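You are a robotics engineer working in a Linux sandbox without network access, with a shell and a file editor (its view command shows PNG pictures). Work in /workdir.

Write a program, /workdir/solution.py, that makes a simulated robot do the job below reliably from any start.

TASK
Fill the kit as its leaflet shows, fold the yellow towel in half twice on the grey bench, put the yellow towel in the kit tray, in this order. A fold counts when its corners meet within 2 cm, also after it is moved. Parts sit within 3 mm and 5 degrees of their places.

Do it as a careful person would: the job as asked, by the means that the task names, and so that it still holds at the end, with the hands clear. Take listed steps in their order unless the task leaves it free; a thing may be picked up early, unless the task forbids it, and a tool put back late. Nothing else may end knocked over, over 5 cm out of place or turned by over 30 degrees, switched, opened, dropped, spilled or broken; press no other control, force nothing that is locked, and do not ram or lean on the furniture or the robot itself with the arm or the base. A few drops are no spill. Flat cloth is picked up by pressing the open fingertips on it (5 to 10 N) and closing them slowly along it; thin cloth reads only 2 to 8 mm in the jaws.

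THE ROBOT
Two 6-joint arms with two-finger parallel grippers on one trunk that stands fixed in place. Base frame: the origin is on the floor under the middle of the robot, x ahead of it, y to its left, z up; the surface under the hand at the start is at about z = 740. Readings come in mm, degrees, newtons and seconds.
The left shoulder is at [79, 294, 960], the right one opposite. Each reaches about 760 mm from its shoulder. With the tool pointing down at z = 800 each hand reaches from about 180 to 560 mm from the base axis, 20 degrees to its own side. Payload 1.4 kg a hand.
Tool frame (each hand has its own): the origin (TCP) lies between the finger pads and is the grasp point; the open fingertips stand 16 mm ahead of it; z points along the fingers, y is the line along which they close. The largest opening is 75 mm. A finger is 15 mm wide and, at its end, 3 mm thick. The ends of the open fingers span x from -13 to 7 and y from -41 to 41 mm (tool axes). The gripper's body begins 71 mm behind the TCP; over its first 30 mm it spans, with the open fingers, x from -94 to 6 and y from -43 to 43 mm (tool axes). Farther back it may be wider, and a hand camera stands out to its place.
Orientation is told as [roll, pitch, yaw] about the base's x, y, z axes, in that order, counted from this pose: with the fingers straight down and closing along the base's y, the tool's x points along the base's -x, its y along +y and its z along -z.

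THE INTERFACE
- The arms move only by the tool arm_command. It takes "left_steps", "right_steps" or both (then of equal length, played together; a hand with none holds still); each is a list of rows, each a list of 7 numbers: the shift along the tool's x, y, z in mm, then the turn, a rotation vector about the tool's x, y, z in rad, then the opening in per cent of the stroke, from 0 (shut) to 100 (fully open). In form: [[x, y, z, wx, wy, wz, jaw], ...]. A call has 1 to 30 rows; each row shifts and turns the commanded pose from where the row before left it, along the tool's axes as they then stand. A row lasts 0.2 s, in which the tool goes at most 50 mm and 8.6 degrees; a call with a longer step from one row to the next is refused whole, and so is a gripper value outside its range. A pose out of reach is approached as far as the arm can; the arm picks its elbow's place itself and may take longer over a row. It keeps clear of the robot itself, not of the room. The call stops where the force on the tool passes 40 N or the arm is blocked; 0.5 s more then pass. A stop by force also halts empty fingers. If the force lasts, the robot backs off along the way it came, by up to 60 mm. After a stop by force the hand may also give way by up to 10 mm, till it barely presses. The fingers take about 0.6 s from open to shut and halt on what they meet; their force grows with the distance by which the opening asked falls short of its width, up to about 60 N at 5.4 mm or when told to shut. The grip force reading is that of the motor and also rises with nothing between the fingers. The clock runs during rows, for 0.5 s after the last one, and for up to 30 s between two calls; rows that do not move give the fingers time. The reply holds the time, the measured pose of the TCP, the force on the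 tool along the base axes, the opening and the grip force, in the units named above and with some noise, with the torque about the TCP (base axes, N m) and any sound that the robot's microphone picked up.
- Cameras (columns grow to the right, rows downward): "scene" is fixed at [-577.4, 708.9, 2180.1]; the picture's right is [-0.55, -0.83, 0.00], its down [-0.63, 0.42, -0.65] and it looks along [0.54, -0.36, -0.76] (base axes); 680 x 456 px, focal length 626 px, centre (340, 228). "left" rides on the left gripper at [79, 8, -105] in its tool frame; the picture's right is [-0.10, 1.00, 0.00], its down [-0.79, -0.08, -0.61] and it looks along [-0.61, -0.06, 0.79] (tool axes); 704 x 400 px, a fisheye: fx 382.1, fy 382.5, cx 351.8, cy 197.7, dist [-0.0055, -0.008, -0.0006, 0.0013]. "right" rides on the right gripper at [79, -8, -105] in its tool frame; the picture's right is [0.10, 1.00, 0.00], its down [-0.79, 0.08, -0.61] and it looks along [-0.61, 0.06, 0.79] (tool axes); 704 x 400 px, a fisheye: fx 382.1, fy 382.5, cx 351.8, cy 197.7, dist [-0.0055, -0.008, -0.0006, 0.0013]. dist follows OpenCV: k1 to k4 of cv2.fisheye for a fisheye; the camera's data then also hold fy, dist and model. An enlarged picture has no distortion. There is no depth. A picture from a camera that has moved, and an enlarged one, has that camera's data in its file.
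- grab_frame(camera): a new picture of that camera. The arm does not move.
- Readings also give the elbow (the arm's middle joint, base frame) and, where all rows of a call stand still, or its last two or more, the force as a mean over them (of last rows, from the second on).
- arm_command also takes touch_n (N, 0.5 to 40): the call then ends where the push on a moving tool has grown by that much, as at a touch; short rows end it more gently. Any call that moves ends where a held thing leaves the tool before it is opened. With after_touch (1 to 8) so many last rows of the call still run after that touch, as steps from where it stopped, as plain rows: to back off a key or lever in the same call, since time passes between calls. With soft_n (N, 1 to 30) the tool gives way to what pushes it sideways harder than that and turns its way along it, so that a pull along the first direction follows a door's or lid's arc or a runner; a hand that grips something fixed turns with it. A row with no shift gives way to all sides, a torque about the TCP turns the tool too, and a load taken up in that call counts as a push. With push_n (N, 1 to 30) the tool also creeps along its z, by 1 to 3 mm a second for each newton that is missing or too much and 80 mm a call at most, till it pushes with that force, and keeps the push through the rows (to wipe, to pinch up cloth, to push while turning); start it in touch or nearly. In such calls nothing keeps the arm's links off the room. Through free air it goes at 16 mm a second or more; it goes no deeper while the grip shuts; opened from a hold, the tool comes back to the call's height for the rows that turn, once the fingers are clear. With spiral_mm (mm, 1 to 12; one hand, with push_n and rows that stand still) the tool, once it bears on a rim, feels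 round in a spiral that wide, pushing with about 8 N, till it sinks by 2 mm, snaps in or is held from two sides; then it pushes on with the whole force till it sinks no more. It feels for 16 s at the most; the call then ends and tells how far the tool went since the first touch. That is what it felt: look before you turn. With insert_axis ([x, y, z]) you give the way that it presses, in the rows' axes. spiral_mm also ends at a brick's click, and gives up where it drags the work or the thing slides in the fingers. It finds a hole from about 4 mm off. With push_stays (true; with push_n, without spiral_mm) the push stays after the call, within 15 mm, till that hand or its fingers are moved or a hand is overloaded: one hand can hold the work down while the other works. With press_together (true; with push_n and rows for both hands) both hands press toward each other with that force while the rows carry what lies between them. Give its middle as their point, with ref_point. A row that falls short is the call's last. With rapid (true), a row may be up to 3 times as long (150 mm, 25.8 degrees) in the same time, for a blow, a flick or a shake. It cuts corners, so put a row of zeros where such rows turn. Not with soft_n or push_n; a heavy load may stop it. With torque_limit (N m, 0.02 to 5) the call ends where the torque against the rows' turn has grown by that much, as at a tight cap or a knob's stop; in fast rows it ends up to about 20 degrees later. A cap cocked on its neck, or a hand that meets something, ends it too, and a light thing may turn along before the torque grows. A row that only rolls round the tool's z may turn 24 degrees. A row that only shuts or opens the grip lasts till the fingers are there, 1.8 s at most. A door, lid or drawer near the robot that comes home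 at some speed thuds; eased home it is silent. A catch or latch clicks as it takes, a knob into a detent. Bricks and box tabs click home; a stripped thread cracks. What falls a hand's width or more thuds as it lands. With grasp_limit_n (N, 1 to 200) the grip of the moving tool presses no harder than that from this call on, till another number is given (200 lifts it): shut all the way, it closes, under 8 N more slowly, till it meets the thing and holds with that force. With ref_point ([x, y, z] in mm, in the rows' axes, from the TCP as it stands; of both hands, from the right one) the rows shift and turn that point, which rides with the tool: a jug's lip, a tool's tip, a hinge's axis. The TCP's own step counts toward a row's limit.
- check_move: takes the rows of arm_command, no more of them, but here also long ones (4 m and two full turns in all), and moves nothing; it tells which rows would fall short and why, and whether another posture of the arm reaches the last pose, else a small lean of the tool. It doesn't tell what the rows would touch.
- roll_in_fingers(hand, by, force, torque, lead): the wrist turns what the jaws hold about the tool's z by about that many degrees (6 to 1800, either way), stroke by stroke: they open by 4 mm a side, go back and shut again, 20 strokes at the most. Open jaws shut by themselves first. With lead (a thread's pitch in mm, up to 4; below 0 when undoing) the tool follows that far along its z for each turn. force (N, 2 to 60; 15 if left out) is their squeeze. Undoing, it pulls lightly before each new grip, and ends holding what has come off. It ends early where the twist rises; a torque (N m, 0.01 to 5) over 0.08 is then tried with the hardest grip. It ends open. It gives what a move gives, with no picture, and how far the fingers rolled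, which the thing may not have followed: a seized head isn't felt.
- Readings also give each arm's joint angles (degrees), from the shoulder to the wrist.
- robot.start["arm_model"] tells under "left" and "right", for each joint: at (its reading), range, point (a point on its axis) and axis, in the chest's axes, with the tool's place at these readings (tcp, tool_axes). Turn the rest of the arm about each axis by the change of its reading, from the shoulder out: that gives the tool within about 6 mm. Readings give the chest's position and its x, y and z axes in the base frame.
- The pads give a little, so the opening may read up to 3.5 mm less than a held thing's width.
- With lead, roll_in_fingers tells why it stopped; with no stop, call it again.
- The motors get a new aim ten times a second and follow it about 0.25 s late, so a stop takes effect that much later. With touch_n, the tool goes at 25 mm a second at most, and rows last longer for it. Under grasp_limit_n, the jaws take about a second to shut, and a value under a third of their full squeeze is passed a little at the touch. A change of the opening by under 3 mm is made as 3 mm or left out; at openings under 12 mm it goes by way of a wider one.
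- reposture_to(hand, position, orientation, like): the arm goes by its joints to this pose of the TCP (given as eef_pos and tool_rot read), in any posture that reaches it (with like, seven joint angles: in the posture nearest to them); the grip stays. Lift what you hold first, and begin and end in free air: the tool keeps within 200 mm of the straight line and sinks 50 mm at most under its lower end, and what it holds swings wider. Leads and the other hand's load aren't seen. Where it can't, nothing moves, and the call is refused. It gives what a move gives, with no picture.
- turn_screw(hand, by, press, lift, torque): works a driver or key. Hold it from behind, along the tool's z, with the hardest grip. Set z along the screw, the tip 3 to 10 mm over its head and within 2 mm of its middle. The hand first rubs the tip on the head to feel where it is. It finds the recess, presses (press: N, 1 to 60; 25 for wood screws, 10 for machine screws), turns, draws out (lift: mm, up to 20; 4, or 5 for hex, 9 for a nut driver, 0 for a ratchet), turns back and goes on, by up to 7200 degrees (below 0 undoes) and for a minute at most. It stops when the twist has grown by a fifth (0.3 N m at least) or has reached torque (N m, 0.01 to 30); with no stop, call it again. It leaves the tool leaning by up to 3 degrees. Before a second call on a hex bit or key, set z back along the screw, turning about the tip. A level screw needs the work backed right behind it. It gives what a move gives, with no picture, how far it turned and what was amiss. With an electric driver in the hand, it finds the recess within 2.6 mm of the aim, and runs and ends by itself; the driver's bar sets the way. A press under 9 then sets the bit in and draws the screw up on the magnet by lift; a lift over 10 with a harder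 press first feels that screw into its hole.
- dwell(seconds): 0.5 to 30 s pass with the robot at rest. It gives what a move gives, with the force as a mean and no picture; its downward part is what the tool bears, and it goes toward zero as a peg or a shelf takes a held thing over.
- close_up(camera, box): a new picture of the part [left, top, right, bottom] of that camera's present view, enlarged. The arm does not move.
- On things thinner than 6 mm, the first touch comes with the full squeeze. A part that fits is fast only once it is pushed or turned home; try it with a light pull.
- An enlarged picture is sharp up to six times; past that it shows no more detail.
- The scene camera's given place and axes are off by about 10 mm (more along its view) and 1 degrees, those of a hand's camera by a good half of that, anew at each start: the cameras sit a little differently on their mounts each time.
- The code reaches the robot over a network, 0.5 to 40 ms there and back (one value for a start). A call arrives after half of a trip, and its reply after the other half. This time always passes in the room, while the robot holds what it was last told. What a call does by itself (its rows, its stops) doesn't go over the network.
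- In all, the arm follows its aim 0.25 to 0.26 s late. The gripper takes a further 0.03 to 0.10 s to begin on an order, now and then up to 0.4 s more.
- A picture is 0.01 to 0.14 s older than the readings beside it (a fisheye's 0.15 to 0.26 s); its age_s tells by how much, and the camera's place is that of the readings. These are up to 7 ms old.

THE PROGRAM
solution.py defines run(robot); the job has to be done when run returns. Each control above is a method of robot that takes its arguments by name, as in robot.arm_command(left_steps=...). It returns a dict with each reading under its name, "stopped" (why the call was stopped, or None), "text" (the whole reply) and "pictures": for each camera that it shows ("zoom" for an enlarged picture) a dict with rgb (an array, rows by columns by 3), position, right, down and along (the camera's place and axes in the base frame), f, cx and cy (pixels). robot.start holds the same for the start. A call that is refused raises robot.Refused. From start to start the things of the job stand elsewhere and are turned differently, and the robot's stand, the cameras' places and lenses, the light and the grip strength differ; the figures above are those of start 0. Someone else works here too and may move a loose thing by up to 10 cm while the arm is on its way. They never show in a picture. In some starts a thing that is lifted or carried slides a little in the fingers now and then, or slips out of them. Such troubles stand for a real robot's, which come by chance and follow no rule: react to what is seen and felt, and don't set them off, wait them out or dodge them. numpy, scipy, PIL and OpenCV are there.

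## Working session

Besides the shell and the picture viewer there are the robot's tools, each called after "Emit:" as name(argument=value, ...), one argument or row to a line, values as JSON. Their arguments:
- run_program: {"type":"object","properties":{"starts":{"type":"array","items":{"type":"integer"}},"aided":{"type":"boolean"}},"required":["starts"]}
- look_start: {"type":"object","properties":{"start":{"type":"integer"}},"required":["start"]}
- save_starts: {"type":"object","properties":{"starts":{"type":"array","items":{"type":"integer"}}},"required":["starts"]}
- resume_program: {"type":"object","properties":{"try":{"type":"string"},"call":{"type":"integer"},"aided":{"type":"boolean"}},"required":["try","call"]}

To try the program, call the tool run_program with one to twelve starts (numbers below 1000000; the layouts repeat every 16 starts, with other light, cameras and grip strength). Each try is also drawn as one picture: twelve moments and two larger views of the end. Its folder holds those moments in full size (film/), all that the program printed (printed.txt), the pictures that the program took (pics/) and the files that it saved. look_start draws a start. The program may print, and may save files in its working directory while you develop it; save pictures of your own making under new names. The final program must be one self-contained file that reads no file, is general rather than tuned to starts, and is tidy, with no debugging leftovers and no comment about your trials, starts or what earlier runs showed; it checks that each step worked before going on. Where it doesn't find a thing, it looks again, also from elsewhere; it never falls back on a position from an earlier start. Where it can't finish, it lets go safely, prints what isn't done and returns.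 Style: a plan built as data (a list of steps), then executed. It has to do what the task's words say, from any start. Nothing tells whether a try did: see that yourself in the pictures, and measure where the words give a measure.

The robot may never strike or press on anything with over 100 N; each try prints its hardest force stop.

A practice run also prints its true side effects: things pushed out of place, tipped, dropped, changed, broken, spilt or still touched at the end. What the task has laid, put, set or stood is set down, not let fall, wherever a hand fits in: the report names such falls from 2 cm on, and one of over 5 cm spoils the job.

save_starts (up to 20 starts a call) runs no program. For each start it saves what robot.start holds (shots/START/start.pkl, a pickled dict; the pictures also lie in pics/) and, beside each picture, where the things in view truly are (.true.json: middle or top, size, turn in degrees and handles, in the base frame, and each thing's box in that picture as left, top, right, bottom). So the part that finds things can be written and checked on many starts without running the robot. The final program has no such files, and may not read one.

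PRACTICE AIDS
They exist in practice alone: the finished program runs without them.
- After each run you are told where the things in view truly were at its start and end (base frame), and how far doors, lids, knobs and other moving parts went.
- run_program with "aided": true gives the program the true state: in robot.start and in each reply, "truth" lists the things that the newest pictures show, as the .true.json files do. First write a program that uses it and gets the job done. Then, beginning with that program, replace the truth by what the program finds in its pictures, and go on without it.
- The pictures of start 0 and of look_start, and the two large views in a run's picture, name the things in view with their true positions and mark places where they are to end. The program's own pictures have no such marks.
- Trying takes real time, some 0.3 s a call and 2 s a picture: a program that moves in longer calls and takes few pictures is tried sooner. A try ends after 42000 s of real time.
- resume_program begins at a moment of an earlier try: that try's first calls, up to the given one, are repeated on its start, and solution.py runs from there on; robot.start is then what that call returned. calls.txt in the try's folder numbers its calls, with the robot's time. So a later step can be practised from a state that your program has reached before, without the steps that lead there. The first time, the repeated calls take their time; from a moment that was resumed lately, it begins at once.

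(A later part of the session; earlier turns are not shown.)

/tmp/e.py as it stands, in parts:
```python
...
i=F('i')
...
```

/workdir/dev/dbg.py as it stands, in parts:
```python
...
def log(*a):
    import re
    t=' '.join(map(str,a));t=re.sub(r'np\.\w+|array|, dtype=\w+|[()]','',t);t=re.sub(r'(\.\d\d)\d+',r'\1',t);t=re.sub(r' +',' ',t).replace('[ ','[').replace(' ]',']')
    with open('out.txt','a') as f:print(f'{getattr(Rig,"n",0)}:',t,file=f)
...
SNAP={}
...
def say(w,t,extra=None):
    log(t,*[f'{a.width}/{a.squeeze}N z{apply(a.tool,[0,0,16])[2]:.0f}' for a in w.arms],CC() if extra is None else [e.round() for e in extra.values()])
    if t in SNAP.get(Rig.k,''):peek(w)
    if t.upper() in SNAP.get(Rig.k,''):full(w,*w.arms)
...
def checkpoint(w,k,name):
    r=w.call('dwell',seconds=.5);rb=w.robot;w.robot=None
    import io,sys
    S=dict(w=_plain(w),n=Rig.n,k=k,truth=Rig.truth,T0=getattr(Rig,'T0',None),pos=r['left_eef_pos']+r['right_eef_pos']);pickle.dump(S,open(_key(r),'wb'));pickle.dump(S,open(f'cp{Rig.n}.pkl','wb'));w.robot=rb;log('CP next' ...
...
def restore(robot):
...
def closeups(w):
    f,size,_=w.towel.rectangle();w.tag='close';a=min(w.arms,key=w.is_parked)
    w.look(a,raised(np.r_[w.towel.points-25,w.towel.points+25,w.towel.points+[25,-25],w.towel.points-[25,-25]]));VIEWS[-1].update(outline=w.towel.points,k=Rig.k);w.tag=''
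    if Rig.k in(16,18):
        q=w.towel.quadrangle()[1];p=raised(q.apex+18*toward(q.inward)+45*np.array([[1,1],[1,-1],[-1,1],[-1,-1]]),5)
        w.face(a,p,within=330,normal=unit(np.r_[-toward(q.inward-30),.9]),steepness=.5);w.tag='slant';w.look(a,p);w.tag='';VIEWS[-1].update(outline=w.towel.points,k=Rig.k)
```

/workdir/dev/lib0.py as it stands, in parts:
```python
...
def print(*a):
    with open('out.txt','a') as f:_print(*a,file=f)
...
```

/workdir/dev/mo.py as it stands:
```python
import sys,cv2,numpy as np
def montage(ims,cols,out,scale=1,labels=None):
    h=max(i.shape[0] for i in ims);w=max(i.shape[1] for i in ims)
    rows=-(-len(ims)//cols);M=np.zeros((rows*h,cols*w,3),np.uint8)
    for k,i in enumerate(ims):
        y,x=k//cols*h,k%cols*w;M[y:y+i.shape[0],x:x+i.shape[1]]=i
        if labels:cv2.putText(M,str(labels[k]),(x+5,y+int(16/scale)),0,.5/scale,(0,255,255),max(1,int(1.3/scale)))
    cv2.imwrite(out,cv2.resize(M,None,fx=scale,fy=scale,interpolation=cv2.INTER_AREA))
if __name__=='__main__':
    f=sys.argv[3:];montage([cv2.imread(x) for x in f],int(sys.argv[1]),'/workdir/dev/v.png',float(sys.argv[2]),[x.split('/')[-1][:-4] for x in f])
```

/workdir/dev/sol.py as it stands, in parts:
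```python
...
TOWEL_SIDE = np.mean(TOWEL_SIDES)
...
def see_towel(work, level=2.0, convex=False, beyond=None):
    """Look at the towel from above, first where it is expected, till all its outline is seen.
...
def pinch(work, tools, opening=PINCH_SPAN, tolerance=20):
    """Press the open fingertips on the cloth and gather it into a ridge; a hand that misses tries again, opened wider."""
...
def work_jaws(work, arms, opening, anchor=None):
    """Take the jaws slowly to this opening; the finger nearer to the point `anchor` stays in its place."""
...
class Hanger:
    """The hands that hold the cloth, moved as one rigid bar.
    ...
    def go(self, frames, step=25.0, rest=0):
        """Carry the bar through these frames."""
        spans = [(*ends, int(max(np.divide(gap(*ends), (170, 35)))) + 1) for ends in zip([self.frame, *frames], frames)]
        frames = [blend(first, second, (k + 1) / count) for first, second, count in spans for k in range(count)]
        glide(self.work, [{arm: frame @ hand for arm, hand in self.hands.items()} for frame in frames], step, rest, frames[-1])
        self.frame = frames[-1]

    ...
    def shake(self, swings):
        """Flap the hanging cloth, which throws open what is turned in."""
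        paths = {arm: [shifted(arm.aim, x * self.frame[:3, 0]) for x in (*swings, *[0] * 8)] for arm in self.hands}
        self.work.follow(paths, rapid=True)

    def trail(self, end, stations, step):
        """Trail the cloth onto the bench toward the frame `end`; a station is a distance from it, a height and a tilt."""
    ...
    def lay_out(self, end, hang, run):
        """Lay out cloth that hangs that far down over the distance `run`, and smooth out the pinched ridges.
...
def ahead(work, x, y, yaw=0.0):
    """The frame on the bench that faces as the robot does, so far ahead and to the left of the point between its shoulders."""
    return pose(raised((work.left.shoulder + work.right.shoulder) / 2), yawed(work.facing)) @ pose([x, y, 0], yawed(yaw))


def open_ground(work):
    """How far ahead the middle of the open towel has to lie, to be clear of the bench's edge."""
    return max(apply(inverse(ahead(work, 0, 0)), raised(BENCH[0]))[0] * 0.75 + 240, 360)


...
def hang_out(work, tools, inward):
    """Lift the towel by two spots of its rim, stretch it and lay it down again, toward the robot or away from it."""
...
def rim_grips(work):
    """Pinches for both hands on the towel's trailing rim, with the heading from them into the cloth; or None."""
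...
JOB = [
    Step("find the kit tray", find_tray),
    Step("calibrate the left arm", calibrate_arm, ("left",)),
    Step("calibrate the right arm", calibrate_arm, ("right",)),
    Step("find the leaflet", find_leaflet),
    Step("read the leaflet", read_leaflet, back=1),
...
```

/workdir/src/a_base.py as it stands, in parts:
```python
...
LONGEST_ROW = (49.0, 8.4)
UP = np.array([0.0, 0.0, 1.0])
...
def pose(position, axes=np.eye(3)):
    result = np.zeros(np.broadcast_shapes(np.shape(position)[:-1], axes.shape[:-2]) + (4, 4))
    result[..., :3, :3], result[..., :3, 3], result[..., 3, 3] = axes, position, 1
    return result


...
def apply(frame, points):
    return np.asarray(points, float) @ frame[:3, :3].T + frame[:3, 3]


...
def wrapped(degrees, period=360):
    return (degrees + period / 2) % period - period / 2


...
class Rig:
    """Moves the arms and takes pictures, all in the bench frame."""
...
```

```bash
cd /workdir && cat dev/dbg.py
```

```text
import pickle, time
np.set_printoptions(precision=1,suppress=True,linewidth=200)
_T0=time.time()
def log(*a):
    import re
    t=' '.join(map(str,a));t=re.sub(r'np\.\w+|array|, dtype=\w+|[()]','',t);t=re.sub(r'(\.\d\d)\d+',r'\1',t);t=re.sub(r' +',' ',t).replace('[ ','[').replace(' ]',']')
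    with open('out.txt','a') as f:print(f'{getattr(Rig,"n",0)}:',t,file=f)
_call=Rig.call;Rig.n=0;SETTLE=[];Rig.truth={};VIEWS=[]
def _dcall(self,control,**k):
    r=_call(self,control,**k);Rig.n+=1;self.last=r
    for t in r.get('truth') or []:
        if 'centre' in t:Rig.truth[t['name']]=t
    if r.get('stopped') and 'touch' not in str(r['stopped']):log('STOP',r['stopped'])
    if 'out of reach' in r.get('text',''):log('REACH',[l[:11]+l[56:190] for l in r['text'].split('\n') if 'out of reach' in l],*([[np.degrees(a.angles_for(a.aim)).round() for a in self.arms],arms_apart(*[(a,a.aim[None]) for a in self.arms])] if 'other arm' in r['text'] else []))
    return r
Rig.call=_dcall
_look=Rig.look
def _dlook(self,arm,at=None):
    v=_look(self,arm,at);d=dict(v.__dict__);d['clear']=(v.clear>0);VIEWS.append(dict(view=d,n=Rig.n,hand=arm.hand,tool=arm.tool,width=arm.width,truth=dict(Rig.truth),T0=getattr(Rig,'T0',None),tag=getattr(self,'tag','')));return v
Rig.look=_dlook
def save_state(w,f='state.pkl'):
    pickle.dump(dict(arms=[(a.rough_stand,a.errors) for a in w.arms],truth=Rig.truth,extra={k:v for k,v in w.__dict__.items() if k in('tray','leaflet','bench')}),open(f,'wb'))
def save_views():
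    for v in VIEWS:
        d=v['view'];d['rgb']=cv2.imencode('.jpg',d['rgb'],[cv2.IMWRITE_JPEG_QUALITY,97,cv2.IMWRITE_JPEG_SAMPLING_FACTOR,cv2.IMWRITE_JPEG_SAMPLING_FACTOR_444])[1];d['clear']=cv2.imencode('.png',np.uint8(d['clear']))[1]
    pickle.dump(VIEWS,open('views.pkl','wb'))
def load_state(w,S):
    for a,(r,e) in zip(w.arms,S['arms']):a.rough_stand=r;a.set_errors(e);a.calibrated=True
    w.__dict__.update(S['extra']);Rig.truth.update(S['truth'])
def TT():
    t=Rig.truth['kit tray'];return inverse(pose([*t['centre'][:2],740],yawed(t['yaw']+90)))
import traceback
def guarded(f):
    def run(robot):
        try:f(robot)
        except Failure as e:log('FAILURE',e)
        except Exception:open('out.txt','a').write(traceback.format_exc()[-900:])
        finally:save_views();log('real time',round(time.time()-_T0))
    return run

import os,hashlib
def startup(robot):
    w=Workplace(robot);key=hashlib.md5(robot.start['pictures']['scene']['rgb'][::40,::40].tobytes()[:0]+repr((robot.start['pictures']['scene']['position'],robot.start['left_eef_pos'])).encode()).hexdigest()[:8];f=f'/workdir/dev/cal/{key}.pkl'
    if os.path.exists(f):
        load_state(w,pickle.load(open(f,'rb')));w.set_jaws({a:0 for a in w.arms});w.park(w.left)
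    else:
        find_tray(w)
        for h in HANDS:calibrate_arm(w,h)
        save_state(w,f)
    return w
def C():return apply(Rig.T0,Rig.truth['yellow towel']['own_corners']).round().astype(int) if 'yellow towel' in Rig.truth else np.zeros(0)
def CC():
    c=C()
    if not len(c):return ''
    if np.ptp(c[:,:2],axis=0).max()<60:
        return f'{c[0].tolist()} {(c[1:]-c[0]).tolist()} SPREAD {length(c[:,None]-c).max():.0f}'.replace(', ',',')
    return str(c.tolist()).replace(', ',',')
SNAP={}
def snap(w,a,r=50):
    w.tag='end';w.look(a,apply(a.tool,np.array(list(itertools.product((-r*.8,r*.8),(-r,r),(16,))))+[15,0,0]))
def peek(w,p=None,r=200):
    S=View(pickle.load(open(SCENE,'rb'))['pictures']['scene'])
    p=np.mean([apply(a.tool,[0,0,16]) for a in w.arms if not w.is_parked(a)],0) if p is None else p
    c=S.project(apply(inverse(w.right.stand),p));h=r*626/1800
    pic=w.call('close_up',camera='scene',box=[int(c[0]-1.4*h),int(c[1]-h),int(c[0]+1.4*h),int(c[1]+h)])['pictures']['zoom']
    v=View(pic);d=dict(v.__dict__);d['clear']=v.clear>0;VIEWS.append(dict(view=d,n=Rig.n,hand='scene',truth=dict(Rig.truth),T0=Rig.T0,tag='snap'))
SCENE='/workdir/shots/0/start.pkl'
def full(w,*arms):
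    for a in arms:w.tag='snap';w.look(a)
def say(w,t,extra=None):
    log(t,*[f'{a.width}/{a.squeeze}N z{apply(a.tool,[0,0,16])[2]:.0f}' for a in w.arms],CC() if extra is None else [e.round() for e in extra.values()])
    if t in SNAP.get(Rig.k,''):peek(w)
    if t.upper() in SNAP.get(Rig.k,''):full(w,*w.arms)
def show(w):
    s=w.towel;f,size,stray=s.rectangle()
    log('shape',round(s.share,2),f[:2,3].round(),round(heading(f[:3,0])),size.round(),round(stray),[round(c.bluntness) for c in s.quadrangle()] if stray<30 else '',CC())
def mark(w):
    checkpoint(w,Rig.k,'mark')
    if time.time()-_T0>getattr(Rig,'cap',9999):raise Failure('CAP')
def _key(r):return '/workdir/dev/cp/%.1f_%.0f_%.0f.pkl'%(r['clock'],*[np.round(sum(r[h+'_eef_pos'])/5) for h in HANDS])
def checkpoint(w,k,name):
    r=w.call('dwell',seconds=.5);rb=w.robot;w.robot=None
    import io,sys
    S=dict(w=_plain(w),n=Rig.n,k=k,truth=Rig.truth,T0=getattr(Rig,'T0',None),pos=r['left_eef_pos']+r['right_eef_pos']);pickle.dump(S,open(_key(r),'wb'));pickle.dump(S,open(f'cp{Rig.n}.pkl','wb'));w.robot=rb;log('CP next',k,name,'t',r['clock'],round(time.time()-_T0))
def _plain(w):
    d=dict(w.__dict__);d.pop('last',0);d.pop('left');d.pop('right');d['arms']=[{**a.__dict__,'lens':{**a.lens.__dict__,'rgb':None,'clear':np.uint8(a.lens.clear)}} for a in w.arms]
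    d['orders']=[o.__dict__ for o in w.orders];d['parts']={w.orders.index(o):p.__dict__ for o,p in w.parts.items()};d['filled']=[w.orders.index(o) for o in w.filled];d['towel']=w.towel and w.towel.__dict__;return d
def _mk(c,d):o=c.__new__(c);o.__dict__.update(d);return o
def _work(d):
    w=_mk(Workplace,d);w.left,w.right=w.arms=[_mk(Arm,{**a,'lens':_mk(View,a['lens'])}) for a in d['arms']];w.orders=[_mk(Part,o) for o in d['orders']]
    w.parts={w.orders[i]:_mk(Part,p) for i,p in d['parts'].items()};w.filled={w.orders[i] for i in d['filled']};w.towel=d['towel'] and _mk(Shape,d['towel']);return w
def restore(robot):
    import glob
    r=robot.start
    if r['clock']==0:
        Rig.truth.update({t['name']:t for t in r.get('truth') or [] if 'centre' in t})
        w=startup(robot)
        if Rig.truth:Rig.T0=TT()
        return w,0
    L=[pickle.load(open(f,'rb')) for f in glob.glob('/workdir/dev/cp/*.pkl') if abs(float(f.split('/')[-1].split('_')[0])-r['clock'])<.35]
    S=min(L,key=lambda S:length(np.subtract(S['pos'],r['left_eef_pos']+r['right_eef_pos'])));w=_work(S['w']);w.robot=robot;[a.note(r) for a in w.arms];Rig.n=S['n'];Rig.truth.update(S['truth']);Rig.T0=S['T0'];return w,S['k']
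def steps(robot,first=None,last=99,fails=99,snaps={},cap=1900):
    SNAP.update(snaps);Rig.cap=cap
    w,k=restore(robot);k=max(k,3) if first is None else first;L=JOB+TIDYING;F=Counter()
    w.__dict__.setdefault('towel_area',raised(grid([-170,170],[150,550],30)).reshape(-1,3));w.__dict__.setdefault('towel_trailing',0);w.__dict__.setdefault('hangings',0);w.towel and w.towel.__dict__.setdefault('trailing',0);w.__dict__.setdefault('towel_size',np.array([320,335]))
    while k<min(len(L),last):
        s=L[k];Rig.k=k
        try:s.action(w,*s.arguments);k+=1
        except (Failure,robot.Refused) as e:
            log('FAIL',s.task,e);let_go(w);F[s]+=1;k-=s.back
            if F[s]==s.tries or sum(v for q,v in F.items() if q.action not in(smooth_towel,spread_towel) and L.index(q)>8)>=fails:last=0
        checkpoint(w,k,s.action.__name__)
        if time.time()-_T0>cap and k<12:log('CAP');break
    return w

def rel(f):return str(apply(inverse(f),apply(Rig.T0,Rig.truth['yellow towel']['own_corners'])).round().astype(int).tolist()).replace(', ',',') if 'yellow towel' in Rig.truth else ''
def told(T):return T and [(a.hand[0],*[round(v) for v in Rotation.from_matrix(t[:3,:3]@FINGERS_DOWN).as_euler('ZXY',degrees=True)[[0,2,1]]*[1,-1,1]]) for a,t in T.items()]
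def tips(w,f):return [apply(inverse(f)@a.tool,16*UP).round() for a in w.arms]
def closeups(w):
    f,size,_=w.towel.rectangle();w.tag='close';a=min(w.arms,key=w.is_parked)
    w.look(a,raised(np.r_[w.towel.points-25,w.towel.points+25,w.towel.points+[25,-25],w.towel.points-[25,-25]]));VIEWS[-1].update(outline=w.towel.points,k=Rig.k);w.tag=''
    if Rig.k in(16,18):
        q=w.towel.quadrangle()[1];p=raised(q.apex+18*toward(q.inward)+45*np.array([[1,1],[1,-1],[-1,1],[-1,-1]]),5)
        w.face(a,p,within=330,normal=unit(np.r_[-toward(q.inward-30),.9]),steepness=.5);w.tag='slant';w.look(a,p);w.tag='';VIEWS[-1].update(outline=w.towel.points,k=Rig.k)
```

```bash
cd /workdir && python3 - <<'E'
import cv2,numpy as np
ims=[cv2.imread(f'runs/160_start0/pics/{n}_zoom.png') for n in (428,430,432,434,437)]
print([i.shape for i in ims])
ims=[cv2.resize(i,(560,400)) for i in ims]+[cv2.resize(cv2.imread('runs/160_start0/pics/466_left.png'),(560,400))]
cv2.imwrite('dev/v.png',np.vstack([np.hstack(ims[:3]),np.hstack(ims[3:])]))
E
```

```text
[(456, 680, 3), (456, 680, 3), (456, 680, 3), (456, 680, 3), (456, 680, 3)]
```

View /workdir/dev/v.png

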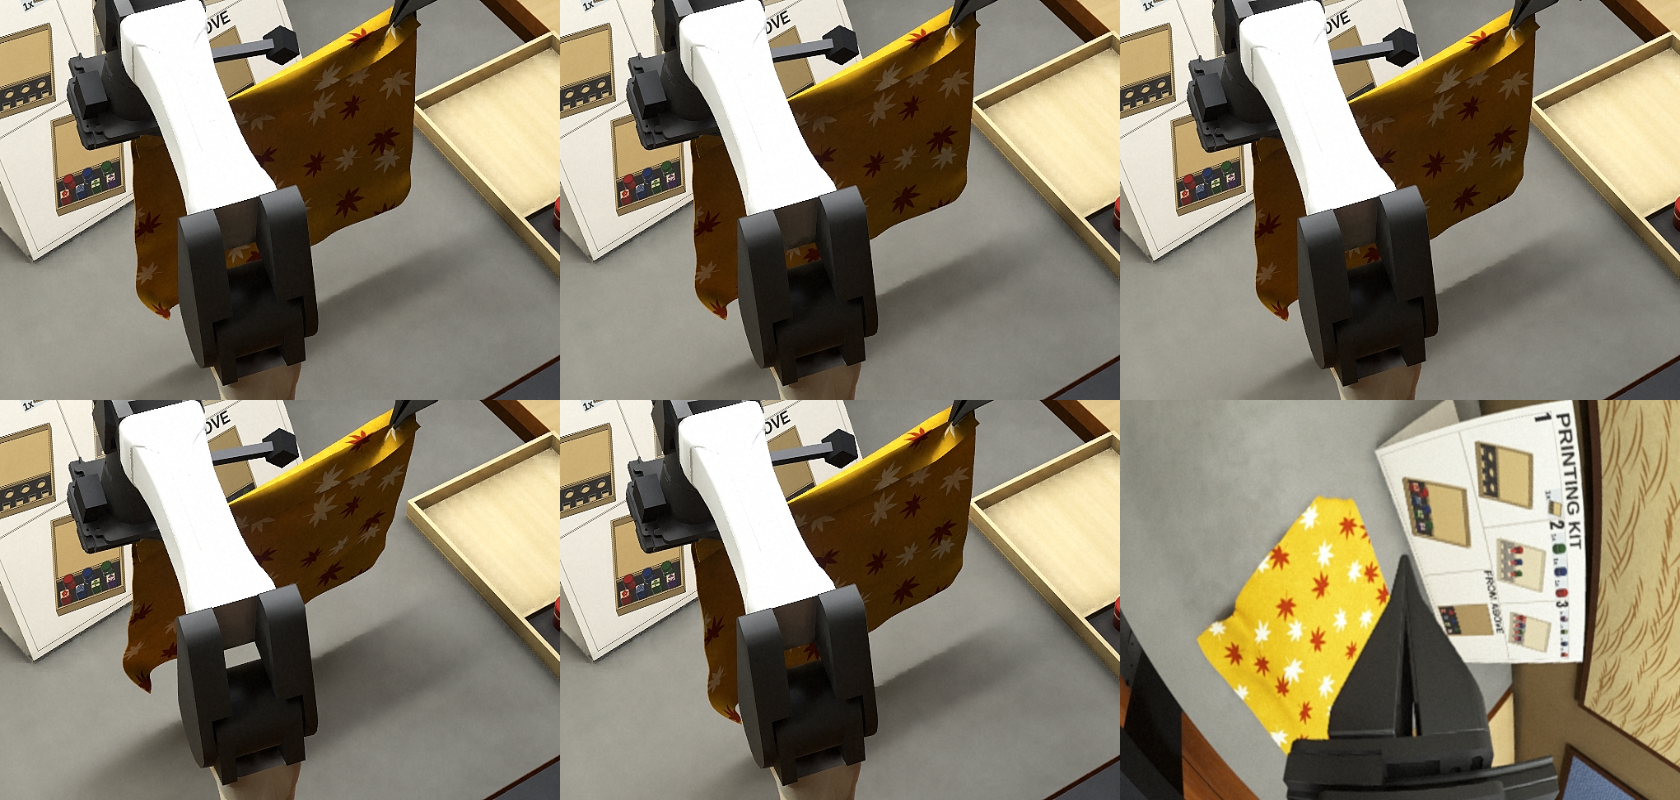

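```bash
cd /workdir && ls runs/160_start0/pics | grep png | tail -28 | tr '\n' ' ' && cat dev/vt.py && cd dev && python3 vt.py ^160 snap 4 0.6
```

```text
414_left.png 428_zoom.png 430_zoom.png 432_zoom.png 434_zoom.png 437_zoom.png 449_left.png 452_left.png 463_left.png 466_left.png 492_left.png 493_zoom.png 507_right.png 512_left.png 520_right.png 522_right.png 528_right.png 531_right.png 536_left.png 537_zoom.png 540_zoom.png 544_right.png 548_right.png 555_right.png 556_zoom.png 559_zoom.png import sys,os
exec(open('/workdir/dev/sol.py').read())
from mo import montage
runs=sorted(os.listdir('/workdir/runs'))
R=runs[-int(sys.argv[1]):] if sys.argv[1].isdigit() and len(sys.argv[1])<3 else [r for r in runs if re.search(sys.argv[1],r)]
ims=[];lab=[]
for r in R:
    for l in views(r):
        if l['tag'] in sys.argv[2].split(','):
            im=l['view'].rgb[...,::-1];k=min(704/im.shape[1],400/im.shape[0]);im=cv2.resize(im,None,fx=k,fy=k,interpolation=cv2.INTER_AREA)[:400,:704];o=np.zeros((400,704,3),np.uint8);o[:im.shape[0],:im.shape[1]]=im;ims.append(o);lab.append(f"{r[:3]}s{r[9:]} {l['n']}")
s=eval('slice(%s)'%sys.argv[5]) if len(sys.argv)>5 else slice(None)
montage(ims[s],min(len(ims[s]),int(sys.argv[3])),'v.png',float(sys.argv[4]),lab[s])
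```

View /workdir/dev/v.png

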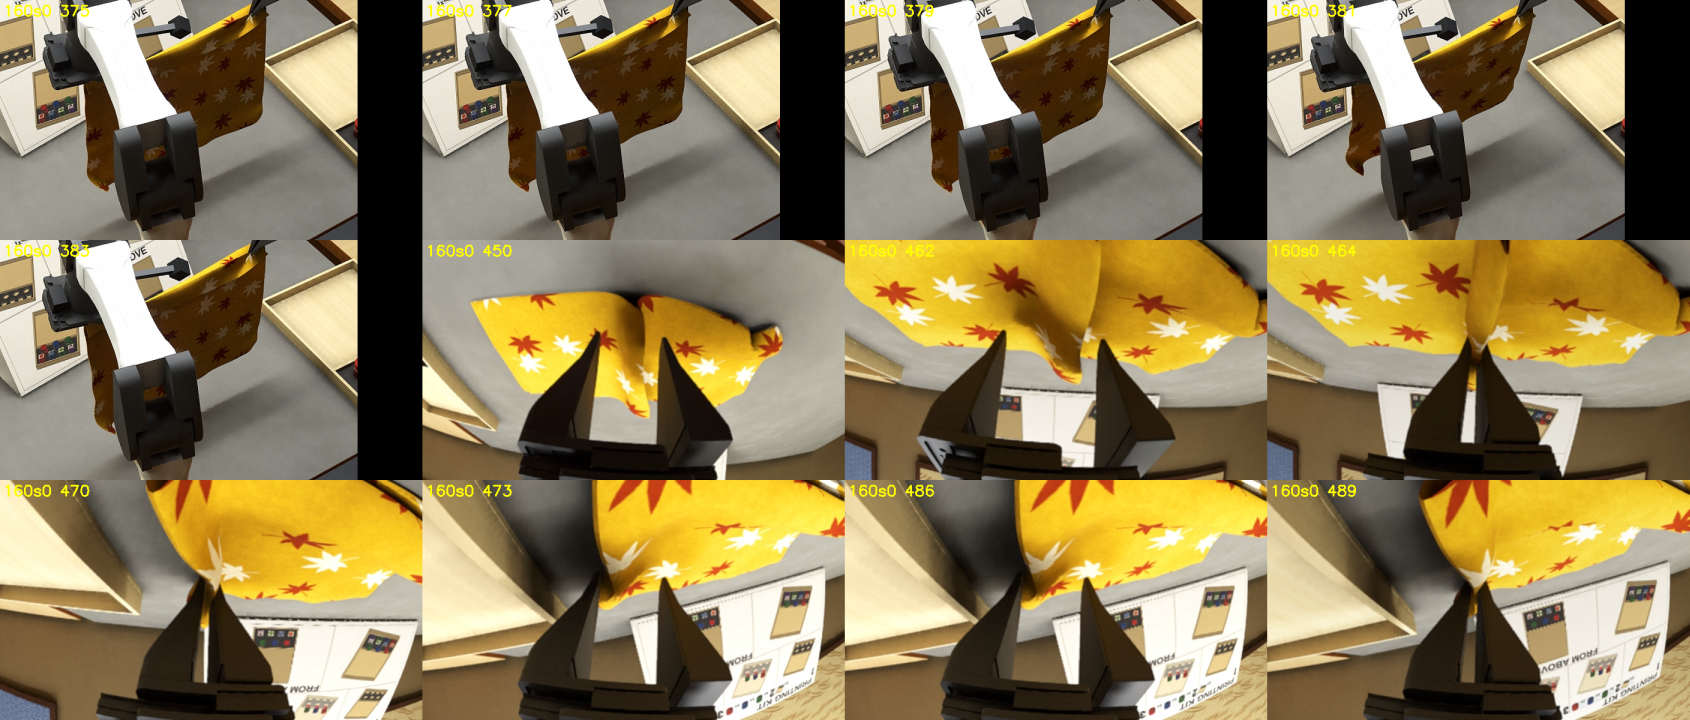

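```bash
cd /workdir && cat src/a_base.py
```

```text
"""Fill the printing kit, fold the yellow towel twice and lay it in the kit tray.

Lengths are in mm. Places are given in the bench frame: its origin lies on the bench under the
middle of the tray as first found, x points to the tray's empty bay, y to the left and z up.
"""
import copy
import itertools
import re
from collections import Counter
from dataclasses import dataclass
from typing import Callable

import cv2
import numpy as np
from scipy import ndimage
from scipy.optimize import least_squares, linear_sum_assignment
from scipy.spatial.transform import Rotation

HANDS = ("left", "right")
BENCH_HEIGHT = 740.0
STROKE = 75.0
FINGERTIP = 16.0
LONGEST_ROW = (49.0, 8.4)
UP = np.array([0.0, 0.0, 1.0])
FINGERS_DOWN = np.diag([-1.0, 1.0, -1.0])


class Failure(Exception):
    """A step that could not be done."""


# ---------------------------------------------------------------- geometry

def turn(vector):
    return Rotation.from_rotvec(vector).as_matrix()


def turn_vector(matrix):
    return Rotation.from_matrix(matrix).as_rotvec()


def yawed(degrees):
    return turn(np.radians(degrees) * UP)


def pose(position, axes=np.eye(3)):
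    result = np.zeros(np.broadcast_shapes(np.shape(position)[:-1], axes.shape[:-2]) + (4, 4))
    result[..., :3, :3], result[..., :3, 3], result[..., 3, 3] = axes, position, 1
    return result


def twist(values):
    """The pose made of a shift and a rotation vector in degrees."""
    return pose(values[:3], turn(np.radians(values[3:])))


def inverse(frame):
    return np.linalg.inv(frame)


def apply(frame, points):
    return np.asarray(points, float) @ frame[:3, :3].T + frame[:3, 3]


def apply_each(frames, points):
    return points @ np.swapaxes(frames[..., :3, :3], -1, -2) + frames[..., None, :3, 3]


def shifted(frame, shift):
    return pose(shift) @ frame


def at_height(frame, z):
    return shifted(frame, (z - frame[2, 3]) * UP)


def blend(first, second, share):
    axes = first[:3, :3] @ turn(share * turn_vector(first[:3, :3].T @ second[:3, :3]))
    return pose(first[:3, 3] + share * (second[:3, 3] - first[:3, 3]), axes)


def gap(first, second):
    """Distance and angle (degrees) between two poses."""
    step = inverse(first) @ second
    return length(step[:3, 3]), np.degrees(length(turn_vector(step[:3, :3])))


def length(vector):
    return np.linalg.norm(vector, axis=-1)


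def unit(vector):
    return vector / (length(vector)[..., None] + 1e-12)


def outside(*excesses):
    """Distance from a box, given how far a point lies beyond each pair of its faces."""
    excess = np.stack(np.broadcast_arrays(*excesses), -1)
    return length(np.maximum(excess, 0)) + np.minimum(excess.max(-1), 0)


def left_of(vector):
    return np.stack([-vector[..., 1], vector[..., 0]], -1)


def heading(vector):
    return np.degrees(np.arctan2(vector[..., 1], vector[..., 0]))


def toward(degrees):
    return np.stack([np.cos(np.radians(degrees)), np.sin(np.radians(degrees))], -1)


def wrapped(degrees, period=360):
    return (degrees + period / 2) % period - period / 2


def raised(xy, z=0.0):
    xy = np.asarray(xy, float)[..., :2]
    return np.concatenate([xy, np.full(xy.shape[:-1] + (1,), z)], -1)


def levelled(frame):
    """The frame as it would stand upright on the bench."""
    return pose(raised(frame[:3, 3]), yawed(heading(frame[:3, 0])))


def grid(low, high, step):
    xs, ys = (np.arange(a, b + step / 2, step) for a, b in zip(low, high))
    return np.stack(np.meshgrid(xs, ys, indexing="ij"), -1)


def hand_axes(yaw, lean=0.0, roll=0.0):
    """Fingers down, closing across `yaw`; they lean toward `yaw` and roll toward its left."""
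    angles = np.stack(np.broadcast_arrays(yaw, roll, np.negative(lean)), -1)
    return Rotation.from_euler("ZXY", angles, degrees=True).as_matrix() @ FINGERS_DOWN


# ---------------------------------------------------------------- cameras

def sample(image, pixels):
    pixels = np.asarray(pixels, np.float32)
    rows = pixels.reshape(-1, 1, 2) if pixels.ndim == 2 else pixels
    values = cv2.remap(image, rows[..., 0], rows[..., 1], cv2.INTER_LINEAR)
    return values[:, 0] if pixels.ndim == 2 else values


def gripper_hulls(opening, back=58):
    """Corner points of both fingers and of their rail, in the tool frame."""
    inner = opening / 2
    finger = np.array([[7, inner, 16], [7, inner + 3, 16], [-13, inner, 16], [-13, inner + 3, 16],
                       [7, inner, -52], [7, inner + 28, -52], [-back, inner, -52], [-back, inner + 28, -52]])
    half = max(inner + 28, 45)
    rail = np.array(list(itertools.product((7, -94), np.linspace(-half, half, 5), (-56, -100))))
    return [finger, finger * [1, -1, 1], rail]


class View:
    """A picture with its lens and its camera's pose."""

    def __init__(self, picture, frame=None):
        axes = np.array([picture["right"], picture["down"], picture["along"]]).T
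        self.read_frame = pose(picture["position"], turn(turn_vector(axes)))
        self.frame = self.read_frame if frame is None else frame
        self.rgb = np.asarray(picture["rgb"], np.uint8)
        self.size = np.array(self.rgb.shape[1::-1])
        self.focal = np.array([picture["f"], picture.get("fy", picture["f"])])
        self.centre = np.array([picture["cx"], picture["cy"]]) - 0.5
        self.fisheye = np.r_[picture["dist"][::-1], 1] if picture.get("model") == "fisheye" else None
        self.clear = np.ones(self.rgb.shape[:2], np.float32)

    @property
    def eye(self):
        return self.frame[:3, 3]

    def pixels(self, local):
        """Pixels of points given in the camera's own axes."""
        if self.fisheye is None:
            return local[..., :2] / np.maximum(local[..., 2:], 1.0) * self.focal + self.centre
        angle = np.arctan2(length(local[..., :2]), local[..., 2])[..., None]
        return unit(local[..., :2]) * angle * np.polyval(self.fisheye, angle ** 2) * self.focal + self.centre

    def project(self, points):
        return self.pixels(apply(inverse(self.frame), points))

    def rays(self, pixels):
        flat = (np.asarray(pixels, float) - self.centre) / self.focal
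        radius = length(flat)[..., None]
        angle = np.arctan(radius)
        for _ in range(0 if self.fisheye is None else 6):
            angle = radius / np.polyval(self.fisheye, angle ** 2)
        return np.concatenate([unit(flat) * np.sin(angle), np.cos(angle)], -1) @ self.frame[:3, :3].T

    def onto(self, pixels, z):
        rays = self.rays(pixels)
        return self.eye + rays * (z - self.eye[2]) / np.minimum(rays[..., 2:], -1e-3)

    def hide(self, points, margin):
        """Mark the outline of these points as hidden."""
        hull = cv2.convexHull(np.clip(self.project(points), -9000, 9000).astype(np.int32))
        cv2.fillConvexPoly(self.clear, hull, 0)
        cv2.polylines(self.clear, [hull], True, 0, max(1, int(2 * margin)))

    def colours(self, points):
        """The colour seen at each point, and whether the point is in plain view."""
        pixels = self.project(points)
        return sample(self.rgb, pixels), sample(self.clear, pixels) > 0.99


# ---------------------------------------------------------------- arms

class Arm:
    """Kinematics of one arm, with the errors of its readings as learnt from its camera.

    Angles are those of the six moving joints in radians, counted from a straight, level arm.
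    """

    JOINTS = [0, 1, 3, 4, 5, 6]
    # Expected size of the errors: stand (mm, degrees), joints 2 to 6, camera mount, sag.
    ERROR_SIZE = np.array([60, 60, 4, 0.5, 0.5, 10, 0.5, 0.7, 3, 3, 3, 6, 6, 6, 0.5, 0.5, 0.5,
                           0.4, 0.4, 0.4, 0.3])
    USUAL_SAG = np.array([0.4, -0.2, 0.9, 0.4])
    STIFFNESS = np.array([80, 80, 80, 10, 10, 10]) * 1000.0
    FRICTION = np.radians([0.15, 0.4, 0.35, 0.28, 0.1, 0.2])
    # Balls (tool frame x, y, z, radius) that the robot keeps off its own body.
    GUARD = np.array([[x, side * y, z, radius] for side in (-1, 1) for x, y, z, radius in (
        (-9, 3, 4, 32), (-80, 27, -65, 27), (-5, 35, -58, 21), (-94, 18, -97, 8),
        (91, 9, -127, 12), (-45, 0, -168, 35))])
    # Radii of the same balls, of the wrist's two motors and of the arm behind them, that the two arms keep apart.
    BALL_RADII = np.array([15, 9, 9, 12, 17, 43] * 2 + [55, 53] + [40] * 4 + [55] * 3)

    def __init__(self, hand, start):
        model = start["arm_model"][hand]
        chest = np.array(start["chest position"])
        points = np.array(model["point"])[self.JOINTS] + chest
        tool = pose(model["tcp"] + chest, turn(turn_vector(np.array(model["tool_axes"]).T)))
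        wrist = points[5] + tool[:3, 2] * ((points[4] - points[5]) @ tool[:3, 2])
        self.hand = hand
        self.pivot = raised(points[0], points[1][2])
        self.links = length(np.diff([self.pivot, *points[1:4], wrist], axis=0))
        self.wrist = apply(inverse(tool), wrist)
        mirrored = -np.sign(model["axis"][0][2])
        travel = np.radians(np.array(model["range"]).T - model["at"])[:, self.JOINTS]
        self.limits = self.inverse_kinematics(tool) + np.sort(travel * [mirrored, 1, 1, 1, mirrored, mirrored], 0)
        self.lens = View(start["pictures"][hand])
        self.jaw = STROKE
        self.note(start)
        self.forget_command()
        self.read_mount = inverse(self.read_tool) @ self.lens.read_frame
        self.rough_stand = pose(-BENCH_HEIGHT * UP)
        self.set_errors(np.zeros(len(self.ERROR_SIZE)))
        self.calibrated = False

    def note(self, reply):
        if self.hand + "_eef_pos" in reply:
            axes = Rotation.from_euler("xyz", reply[self.hand + "_tool_rot"], degrees=True).as_matrix()
            self.read_tool = pose(reply[self.hand + "_eef_pos"], axes @ FINGERS_DOWN)
            self.width, self.squeeze = reply[self.hand + "_width"], reply[self.hand + "_grip_force"]

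    def forget_command(self):
        self.command, self.lead = self.read_tool, np.zeros(6)

    def rows_through(self, tools, openings, longest):
        """Command rows through these poses, one each; every joint is led by as much as friction holds it back."""
        commands, last = [self.command], self.inverse_kinematics(self.command) - self.lead
        for angles in self.allowed(self.angles_for(np.array(tools))):
            self.lead, last = np.clip(self.lead + 4 * (angles - last), -self.FRICTION, self.FRICTION), angles
            command = self.forward_kinematics(angles + self.lead)
            commands.append(blend(commands[-1], command, 1 / max(1, *np.divide(gap(commands[-1], command), longest))))
        self.command = commands[-1]
        steps = inverse(commands[:-1]) @ commands[1:]
        jaws = np.broadcast_to(openings, len(tools)) * 100 / STROKE
        rows = np.c_[steps[:, :3, 3], turn_vector(steps[:, :3, :3]), np.clip(jaws, 0, 100)]
        return np.where(abs(rows) < 1e-8, 0, rows)

    def set_errors(self, errors):
        self.errors = errors
        self.stand = self.rough_stand @ pose(self.pivot) @ twist(errors[:6]) @ pose(-self.pivot)
        self.offsets = np.radians(np.r_[0, errors[6:11]])
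        self.mount = self.read_mount @ twist(errors[11:17])
        self.sag = np.radians(self.USUAL_SAG + errors[17:])

    def inverse_kinematics(self, tool):
        wrist = tool[..., :3, :3] @ self.wrist + tool[..., :3, 3] - self.pivot
        azimuth = np.arctan2(wrist[..., 1], wrist[..., 0])
        axes = turn(-azimuth[..., None] * UP) @ tool[..., :3, :3] @ FINGERS_DOWN
        pitch = np.arctan2(axes[..., 0, 2], axes[..., 2, 2]) + np.pi / 2
        offset, upper, fore, hand = self.links
        out = length(wrist[..., :2]) - offset - hand * np.cos(pitch)
        down = -wrist[..., 2] - hand * np.sin(pitch)
        elbow = np.arccos(np.clip((out ** 2 + down ** 2 - upper ** 2 - fore ** 2) / (2 * upper * fore), -1, 1))
        shoulder = np.arctan2(down, out) - np.arctan2(fore * np.sin(elbow), upper + fore * np.cos(elbow))
        return np.stack([-azimuth, shoulder, elbow, pitch - shoulder - elbow,
                         -np.arcsin(np.clip(axes[..., 1, 2], -1, 1)),
                         np.arctan2(axes[..., 1, 0], axes[..., 1, 1])], -1)

    def forward_kinematics(self, angles):
        slopes = np.cumsum(angles[..., 1:4], -1)
        out, down = self.links[0] + np.cos(slopes) @ self.links[1:], np.sin(slopes) @ self.links[1:]
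        wrist = np.stack([out * np.cos(angles[..., 0]), -out * np.sin(angles[..., 0]), -down], -1)
        hand = Rotation.from_euler("YXZ", np.concatenate([slopes[..., 2:] - np.pi / 2, angles[..., 4:]], -1))
        axes = turn(-angles[..., :1] * UP) @ hand.as_matrix() @ FINGERS_DOWN
        return pose(self.pivot + wrist - axes @ self.wrist, axes)

    def deviation(self, angles):
        """True joint angles less the read ones."""
        levers = np.cos(np.cumsum(angles[..., 1:4], -1))
        side, pitch = angles[..., 4], angles[..., 1:4].sum(-1)
        loads = np.stack([levers @ [1, 0.7, 0.3] - 1, levers[..., 1:] @ [1, 0.4] - 1,
                          levers[..., 2] * (0.4 + 0.6 * np.cos(side)), -np.sin(side) * np.sin(pitch)], -1)
        result = np.zeros_like(angles) + self.offsets
        result[..., 1:5] += self.sag * loads
        return result

    def true_pose(self, read_tool):
        angles = self.inverse_kinematics(read_tool)
        return self.stand @ self.forward_kinematics(angles + self.deviation(angles))

    def angles_for(self, tool):
        """The joint readings at which the tool truly has this pose."""
        angles = self.inverse_kinematics(inverse(self.stand) @ tool)
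        return angles - self.deviation(angles - self.deviation(angles))

    def allowed(self, angles):
        """The nearest angles that keep off the joints' ends and off a stretched elbow."""
        return np.clip(angles, self.limits[0] + np.radians([1, 1, 22, 1, 1, 1]), self.limits[1] - np.radians(1))

    def slack(self, tool):
        """Degrees left to the nearest joint limit or to a stretched elbow; negative out of reach."""
        angles = self.angles_for(np.asarray(tool))
        room = np.minimum(angles - self.limits[0], self.limits[1] - angles).min(-1)
        return np.degrees(np.minimum(room, angles[..., 2] - np.radians(16)))

    def body_room(self, tool):
        """Distance of the hand from the robot's own platform, shoulders and mast."""
        x, y, z = np.moveaxis(apply_each(inverse(self.stand) @ tool, self.GUARD[:, :3]), -1, 0)
        platform = outside(x - 158, abs(y) - 432, abs(z - 828) - 33)
        shoulders = outside(np.hypot(x - 60, abs(y) - 300) - 55, abs(z - 920) - 60)
        return (np.min([platform, shoulders, np.hypot(x, y) - 60], 0) - self.GUARD[:, 3]).min(-1)

    def balls(self, tools):
        """The middles of the balls that cover the hand and the arm, for each tool pose."""
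        angles = self.angles_for(tools)
        slopes = np.cumsum(angles[:, 1:4], -1)
        slopes = np.c_[slopes, slopes[:, 2] - np.pi / 2]
        stations = np.subtract.outer([4, 2.15, 1.8, 1.6, 1.4, 1.2, 1, 0.75, 0.5], np.arange(4))
        links = (np.r_[self.links[1:], 64] * np.clip(stations, 0, 1)).T
        out, down = self.links[0] + np.cos(slopes) @ links, np.sin(slopes) @ links
        forearm = np.stack([out * np.cos(angles[:, :1]), -out * np.sin(angles[:, :1]), -down], -1)
        return np.concatenate([apply_each(tools, self.GUARD[:, :3]), apply(self.stand, self.pivot + forearm)], 1)

    def preloaded(self, tool, force):
        """The pose to aim at so that the fingertips, held at `tool`, exert this force."""
        angles = self.angles_for(tool)
        tips = self.true_pose(self.forward_kinematics(angles + 1e-4 * np.eye(7, 6))) @ [0, 0, FINGERTIP, 1]
        torques = (tips[:6, :3] - tips[6, :3]) @ force / 1e-4
        return self.true_pose(self.forward_kinematics(angles + torques / self.STIFFNESS))

    @property
    def tool(self):
        return self.true_pose(self.read_tool)

    @property
    def aim(self):
        """Where the tool was last sent."""
        return self.true_pose(self.forward_kinematics(self.inverse_kinematics(self.command) - self.lead))

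    @property
    def shoulder(self):
        return apply(self.stand, self.pivot)

    def bearing(self, point):
        return heading(np.asarray(point)[..., :2] - self.shoulder[:2])

    def outline(self, opening):
        """Points on the outside of the hand and its camera, in the tool frame."""
        camera = self.mount[:3, 3] + np.array(list(itertools.product((-18, 22), (-20, 20), (-24, 8))))
        wrist = self.wrist + np.array(list(itertools.product((-55, 55), (-55, 55), (0,))))
        return np.vstack(gripper_hulls(opening) + [camera, wrist])

    def joint_path(self, tools):
        """Poses a row apart that lead through these poses with the joints turning evenly."""
        corners = self.allowed(self.angles_for(np.array(tools)))
        angles = np.vstack([np.linspace(*ends, 200) for ends in zip(corners, corners[1:])])
        fine = self.true_pose(self.forward_kinematics(angles))
        steps = inverse(fine[:-1]) @ fine[1:]
        effort = np.cumsum(np.maximum(length(steps[:, :3, 3]) / 38, length(turn_vector(steps[:, :3, :3])) / 0.11))
        return fine[1:][np.searchsorted(effort, np.linspace(0, effort[-1], int(effort[-1]) + 2)[1:])]

    def calibrate(self, sightings):
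        """Fit the errors to pairs of read and true camera poses; returns each pair's misfit."""
        read, true = (np.array(frames) for frames in zip(*sightings))
        if len(sightings) == 1:
            self.rough_stand = levelled(true[0]) @ inverse(levelled(read[0])) @ pose(-BENCH_HEIGHT * UP)
        ahead = pose([0, 0, 220])

        def misfits(errors):
            self.set_errors(errors)
            off = inverse(true @ ahead) @ self.true_pose(read @ inverse(self.read_mount)) @ self.mount @ ahead
            return np.c_[off[:, :3, 3] / 0.5, np.degrees(turn_vector(off[:, :3, :3])) / 0.15]

        def residuals(errors):
            return np.r_[misfits(errors).ravel(), errors / self.ERROR_SIZE]

        best = least_squares(residuals, self.errors, x_scale=self.ERROR_SIZE, method="lm", ftol=1e-4)
        return np.sqrt(np.mean(misfits(best.x) ** 2, 1))


def arms_apart(first, second):
    """The room between two arms, each given with its tool poses, for every pair of poses."""
    ones, others = (arm.balls(tools) for arm, tools in (first, second))
    distances = length(ones[:, None, :, None] - others[:, None])
    return (distances - np.add.outer(Arm.BALL_RADII, Arm.BALL_RADII)).min((2, 3))


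class Rig:
    """Moves the arms and takes pictures, all in the bench frame."""

    def __init__(self, robot):
        self.robot = robot
        self.left, self.right = self.arms = [Arm(hand, robot.start) for hand in HANDS]

    def other(self, arm):
        return self.right if arm is self.left else self.left

    def call(self, control, **arguments):
        reply = getattr(self.robot, control)(**arguments)
        for arm in self.arms:
            arm.note(reply)
        return reply

    def play(self, rows, **options):
        """Send rows for one or both arms; returns why they were stopped, if they were."""
        steps = {arm.hand + "_steps": values.tolist() for arm, values in rows.items()}
        reply = self.call("arm_command", **steps, **options)
        for arm, values in rows.items():
            arm.jaw = values[-1, 6] * STROKE / 100
        for arm in self.arms:
            if reply["stopped"] or re.search(f"{arm.hand} hand.*out of reach", reply["text"]):
                arm.forget_command()
        return reply["stopped"]

    def follow(self, paths, openings=None, **options):
        """Take each arm through its poses, a row each; cloth that brushes off the fingers does not end the move."""
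        done, count = 0, max(map(len, paths.values()))
        jaws = openings or {arm: [arm.jaw] * count for arm in paths}
        longest = np.multiply(LONGEST_ROW, 3 if options.get("rapid") else 1)
        while done < count:
            part = slice(done, done + 30)
            stopped = self.play({arm: arm.rows_through(paths[arm][part], jaws[arm][part], longest) for arm in paths}, **options)
            loss = re.search(r"row (\d+).*left the tool", stopped or "")
            if stopped and not loss:
                return
            done += max(int(loss[1]) - 1, 1) if loss else 30

    def move(self, paths, step=39.0, rest=0, **options):
        """Take each arm in straight lines through its poses, the arms keeping time."""
        corners = {arm: [arm.aim, *path] for arm, path in paths.items()}
        fine = {arm: [] for arm in paths}
        for k in range(max(map(len, paths.values()))):
            spans = np.array([gap(*path[k:k + 2]) for path in corners.values()])
            count = max(1, int(np.ceil((spans / [step, 6.5]).max())))
            for arm, path in corners.items():
                fine[arm] += [blend(*path[k:k + 2], (i + 1) / count) for i in range(count)]
        self.follow({arm: path + path[-1:] * rest for arm, path in fine.items()}, **options)

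    def settle(self, goals, tolerance=1.5, tries=3):
        """Make up for what friction leaves undone."""
        for _ in range(tries):
            misses = {arm: (goal - arm.tool)[:3, 3] for arm, goal in goals.items()}
            SETTLE.append(round(float(max(map(length, misses.values()))), 1))
            if max(map(length, misses.values())) <= tolerance:
                return
            self.move({arm: [shifted(arm.aim, 0.7 * miss)] for arm, miss in misses.items()}, step=3, rest=1)

    def set_jaws(self, openings, **options):
        self.play({arm: np.array([[0] * 6 + [100 * openings[arm] / STROKE]] * 2) for arm in openings}, **options)

    def bear_down(self, arms, newtons):
        """Press on what the hands touch with this force."""
        self.move({arm: [arm.preloaded(arm.tool, -newtons * UP)] for arm in arms}, step=6, rest=1)

    def look(self, arm, at=None):
        """A picture from the hand's camera, enlarged round the points `at` if given."""
        if at is None:
            picture = self.call("grab_frame", camera=arm.hand)["pictures"][arm.hand]
        else:
            pixels = arm.lens.pixels(apply(inverse(arm.tool @ arm.mount), at))
            low = np.clip(pixels.min(0), 0, arm.lens.size - 40)
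            high = np.clip(pixels.max(0), low + 40, arm.lens.size)
            box = [int(value) for value in (*low, *high)]
            picture = self.call("close_up", camera=arm.hand, box=box)["pictures"]["zoom"]
        view = View(picture)
        view.frame = arm.tool @ arm.mount @ inverse(arm.read_tool @ arm.read_mount) @ view.read_frame
        for hull in gripper_hulls(arm.width):
            view.hide(apply(arm.tool, hull), view.focal[0] * (0.02 if arm.calibrated else 0.06))
        return view
```

```bash
cd /workdir && ./ed <<'EOF'
h=F('h')
h.sub('    def shake(self','    def trail(self','')
h.rep('''    def lay_out(self, end, hang, run):''','''    def lay_out(self, end, hang, run, overturned=False):''')
h.rep('''that leaves a pleat.
        """
        self.work.hangings += 1
        beyond = end @ pose([40, 0, 0])
''','''that leaves a pleat.
        Cloth that is laid on its other face is left with its hem on top instead, which the fingers roll out.
        """
        self.work.hangings += 1
        pleat = 0 if overturned else 60
        beyond = end @ pose([1.5 * pleat - 50, 0, 0])
''')
h.rep('''end @ pose([30, 0, 36]), end @ pose([60, 0, 3])], 7)''','''end @ pose([pleat / 2, 0, 36]), end @ pose([pleat, 0, 3])], 7)''')
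h.rep('''        self.go([end @ pose(45 * UP)], 12)
''','''        if overturned:
            work_jaws(self.work, self.hands, 10, apply(end, [-hang, 0, 0]))
            say(self.work, 'open')
        self.go([end @ pose([pleat - 60, 0, 45])], 12)
''')
a=F('a')
a.rep('''        longest = np.multiply(LONGEST_ROW, 3 if options.get("rapid") else 1)
''','')
a.rep('jaws[arm][part], longest)','jaws[arm][part])')
a.rep('openings, longest):','openings):')
a.rep('command), longest))))','command), LONGEST_ROW))))')
i=F('i')
i.rep('''    pinch(work, tools)
    hanger, hang = Hanger(work, tools, inward), TOWEL_SIDE - 50
    middle = ahead(work, open_ground(work), 50, 180 * (abs(wrapped(inward - work.facing)) > 90))
''','''    pinch(work, tools)
    overturned, work.tucked_under = work.tucked_under, False
    trailing = inward + 180 * overturned
    hanger, hang = Hanger(work, tools, trailing), TOWEL_SIDE - 50
    middle = ahead(work, open_ground(work), 50, 180 * (abs(wrapped(trailing - work.facing)) > 90))
''')
i.rep('hanger.lay_out(middle @ pose([-105, 0, 0]), hang, hang + 50)','hanger.lay_out(middle @ pose([-105, 0, 0]), hang, hang + 50, overturned)')
EOF
grep -n "hangings" src/c_cell.py; cat > dev/m5.py <<'E'
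@guarded
def run(robot):
    w,k=restore(robot);Rig.k=10;SNAP[10]='open laid'
    w.tucked_under=True
    see_towel(w);hang_out(w,*rim_grips(w));see_towel(w);closeups(w)
    for Rig.k in (11,10,11):
        SNAP.clear()
        try:
            JOB[Rig.k].action(w)
            if Rig.k==11:break
        except Failure as e:log('FAIL',e);closeups(w)
        checkpoint(w,Rig.k+1,'x')
E
./mk.sh dev/m5.py
```

```text
22:        self.hangings = 0
```

Emit:
resume_program(
  try="159_start0",
  call=359,
  aided=true,
)

```text
start 0: the program ran to its end; ended at 1170 s after 131 calls; force stops 0; side effects: none; picture: runs/161_start0/film.png
truly, at the start (base frame, mm): red plum stamp middle [372.0, -189.0, 760.0], turned 6.0 degrees; blue wave stamp middle [398.0, -303.0, 760.0], turned 167.0 degrees; green pine stamp middle [606.0, -168.0, 760.0], turned 37.0 degrees; purple iris stamp middle [316.0, -292.0, 760.0], turned 147.0 degrees; red ink jar middle [464.0, -340.0, 760.0], turned 137.0 degrees; blue ink jar middle [444.0, -231.0, 760.0], turned 59.0 degrees; green ink jar middle [509.0, -223.0, 760.0], turned 87.0 degrees; yellow towel middle [476.0, 320.0, 761.0], its own corners [[503.0, 335.0, 741.0], [512.0, 238.0, 748.0], [498.0, 262.0, 789.0], [377.0, 364.0, 741.0]], 28% lying open; grey bench top [585.0, 180.0, 740.0], turned 90.0 degrees; kit tray top [499.0, -5.0, 745.0], turned 90.0 degrees; kit tray middle [445.0, -5.0, 753.0], turned -90.0 degrees
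truly, at the end (base frame, mm): red plum stamp middle [314.0, -277.0, 765.0], turned -91.0 degrees; blue wave stamp middle [313.0, -329.0, 765.0], turned -91.0 degrees; green pine stamp middle [313.0, -381.0, 765.0], turned -91.0 degrees; purple iris stamp middle [311.0, -433.0, 765.0], turned -91.0 degrees; red ink jar middle [365.0, -292.0, 765.0], turned 119.0 degrees; blue ink jar middle [364.0, -356.0, 765.0], turned 130.0 degrees; green ink jar middle [363.0, -421.0, 765.0], turned 92.0 degrees; yellow towel middle [447.0, 51.0, 741.0], its own corners [[305.0, -121.0, 741.0], [615.0, -106.0, 741.0], [590.0, 230.0, 741.0], [290.0, 205.0, 757.0]], 100% lying open; grey bench top [585.0, 180.0, 740.0], turned 90.0 degrees; kit tray top [502.0, -358.0, 745.0], turned 89.0 degrees; kit leaflet middle [786.0, 47.0, 873.0], turned -83.0 degrees; kit tray middle [448.0, -357.0, 753.0], turned -91.0 degrees
```

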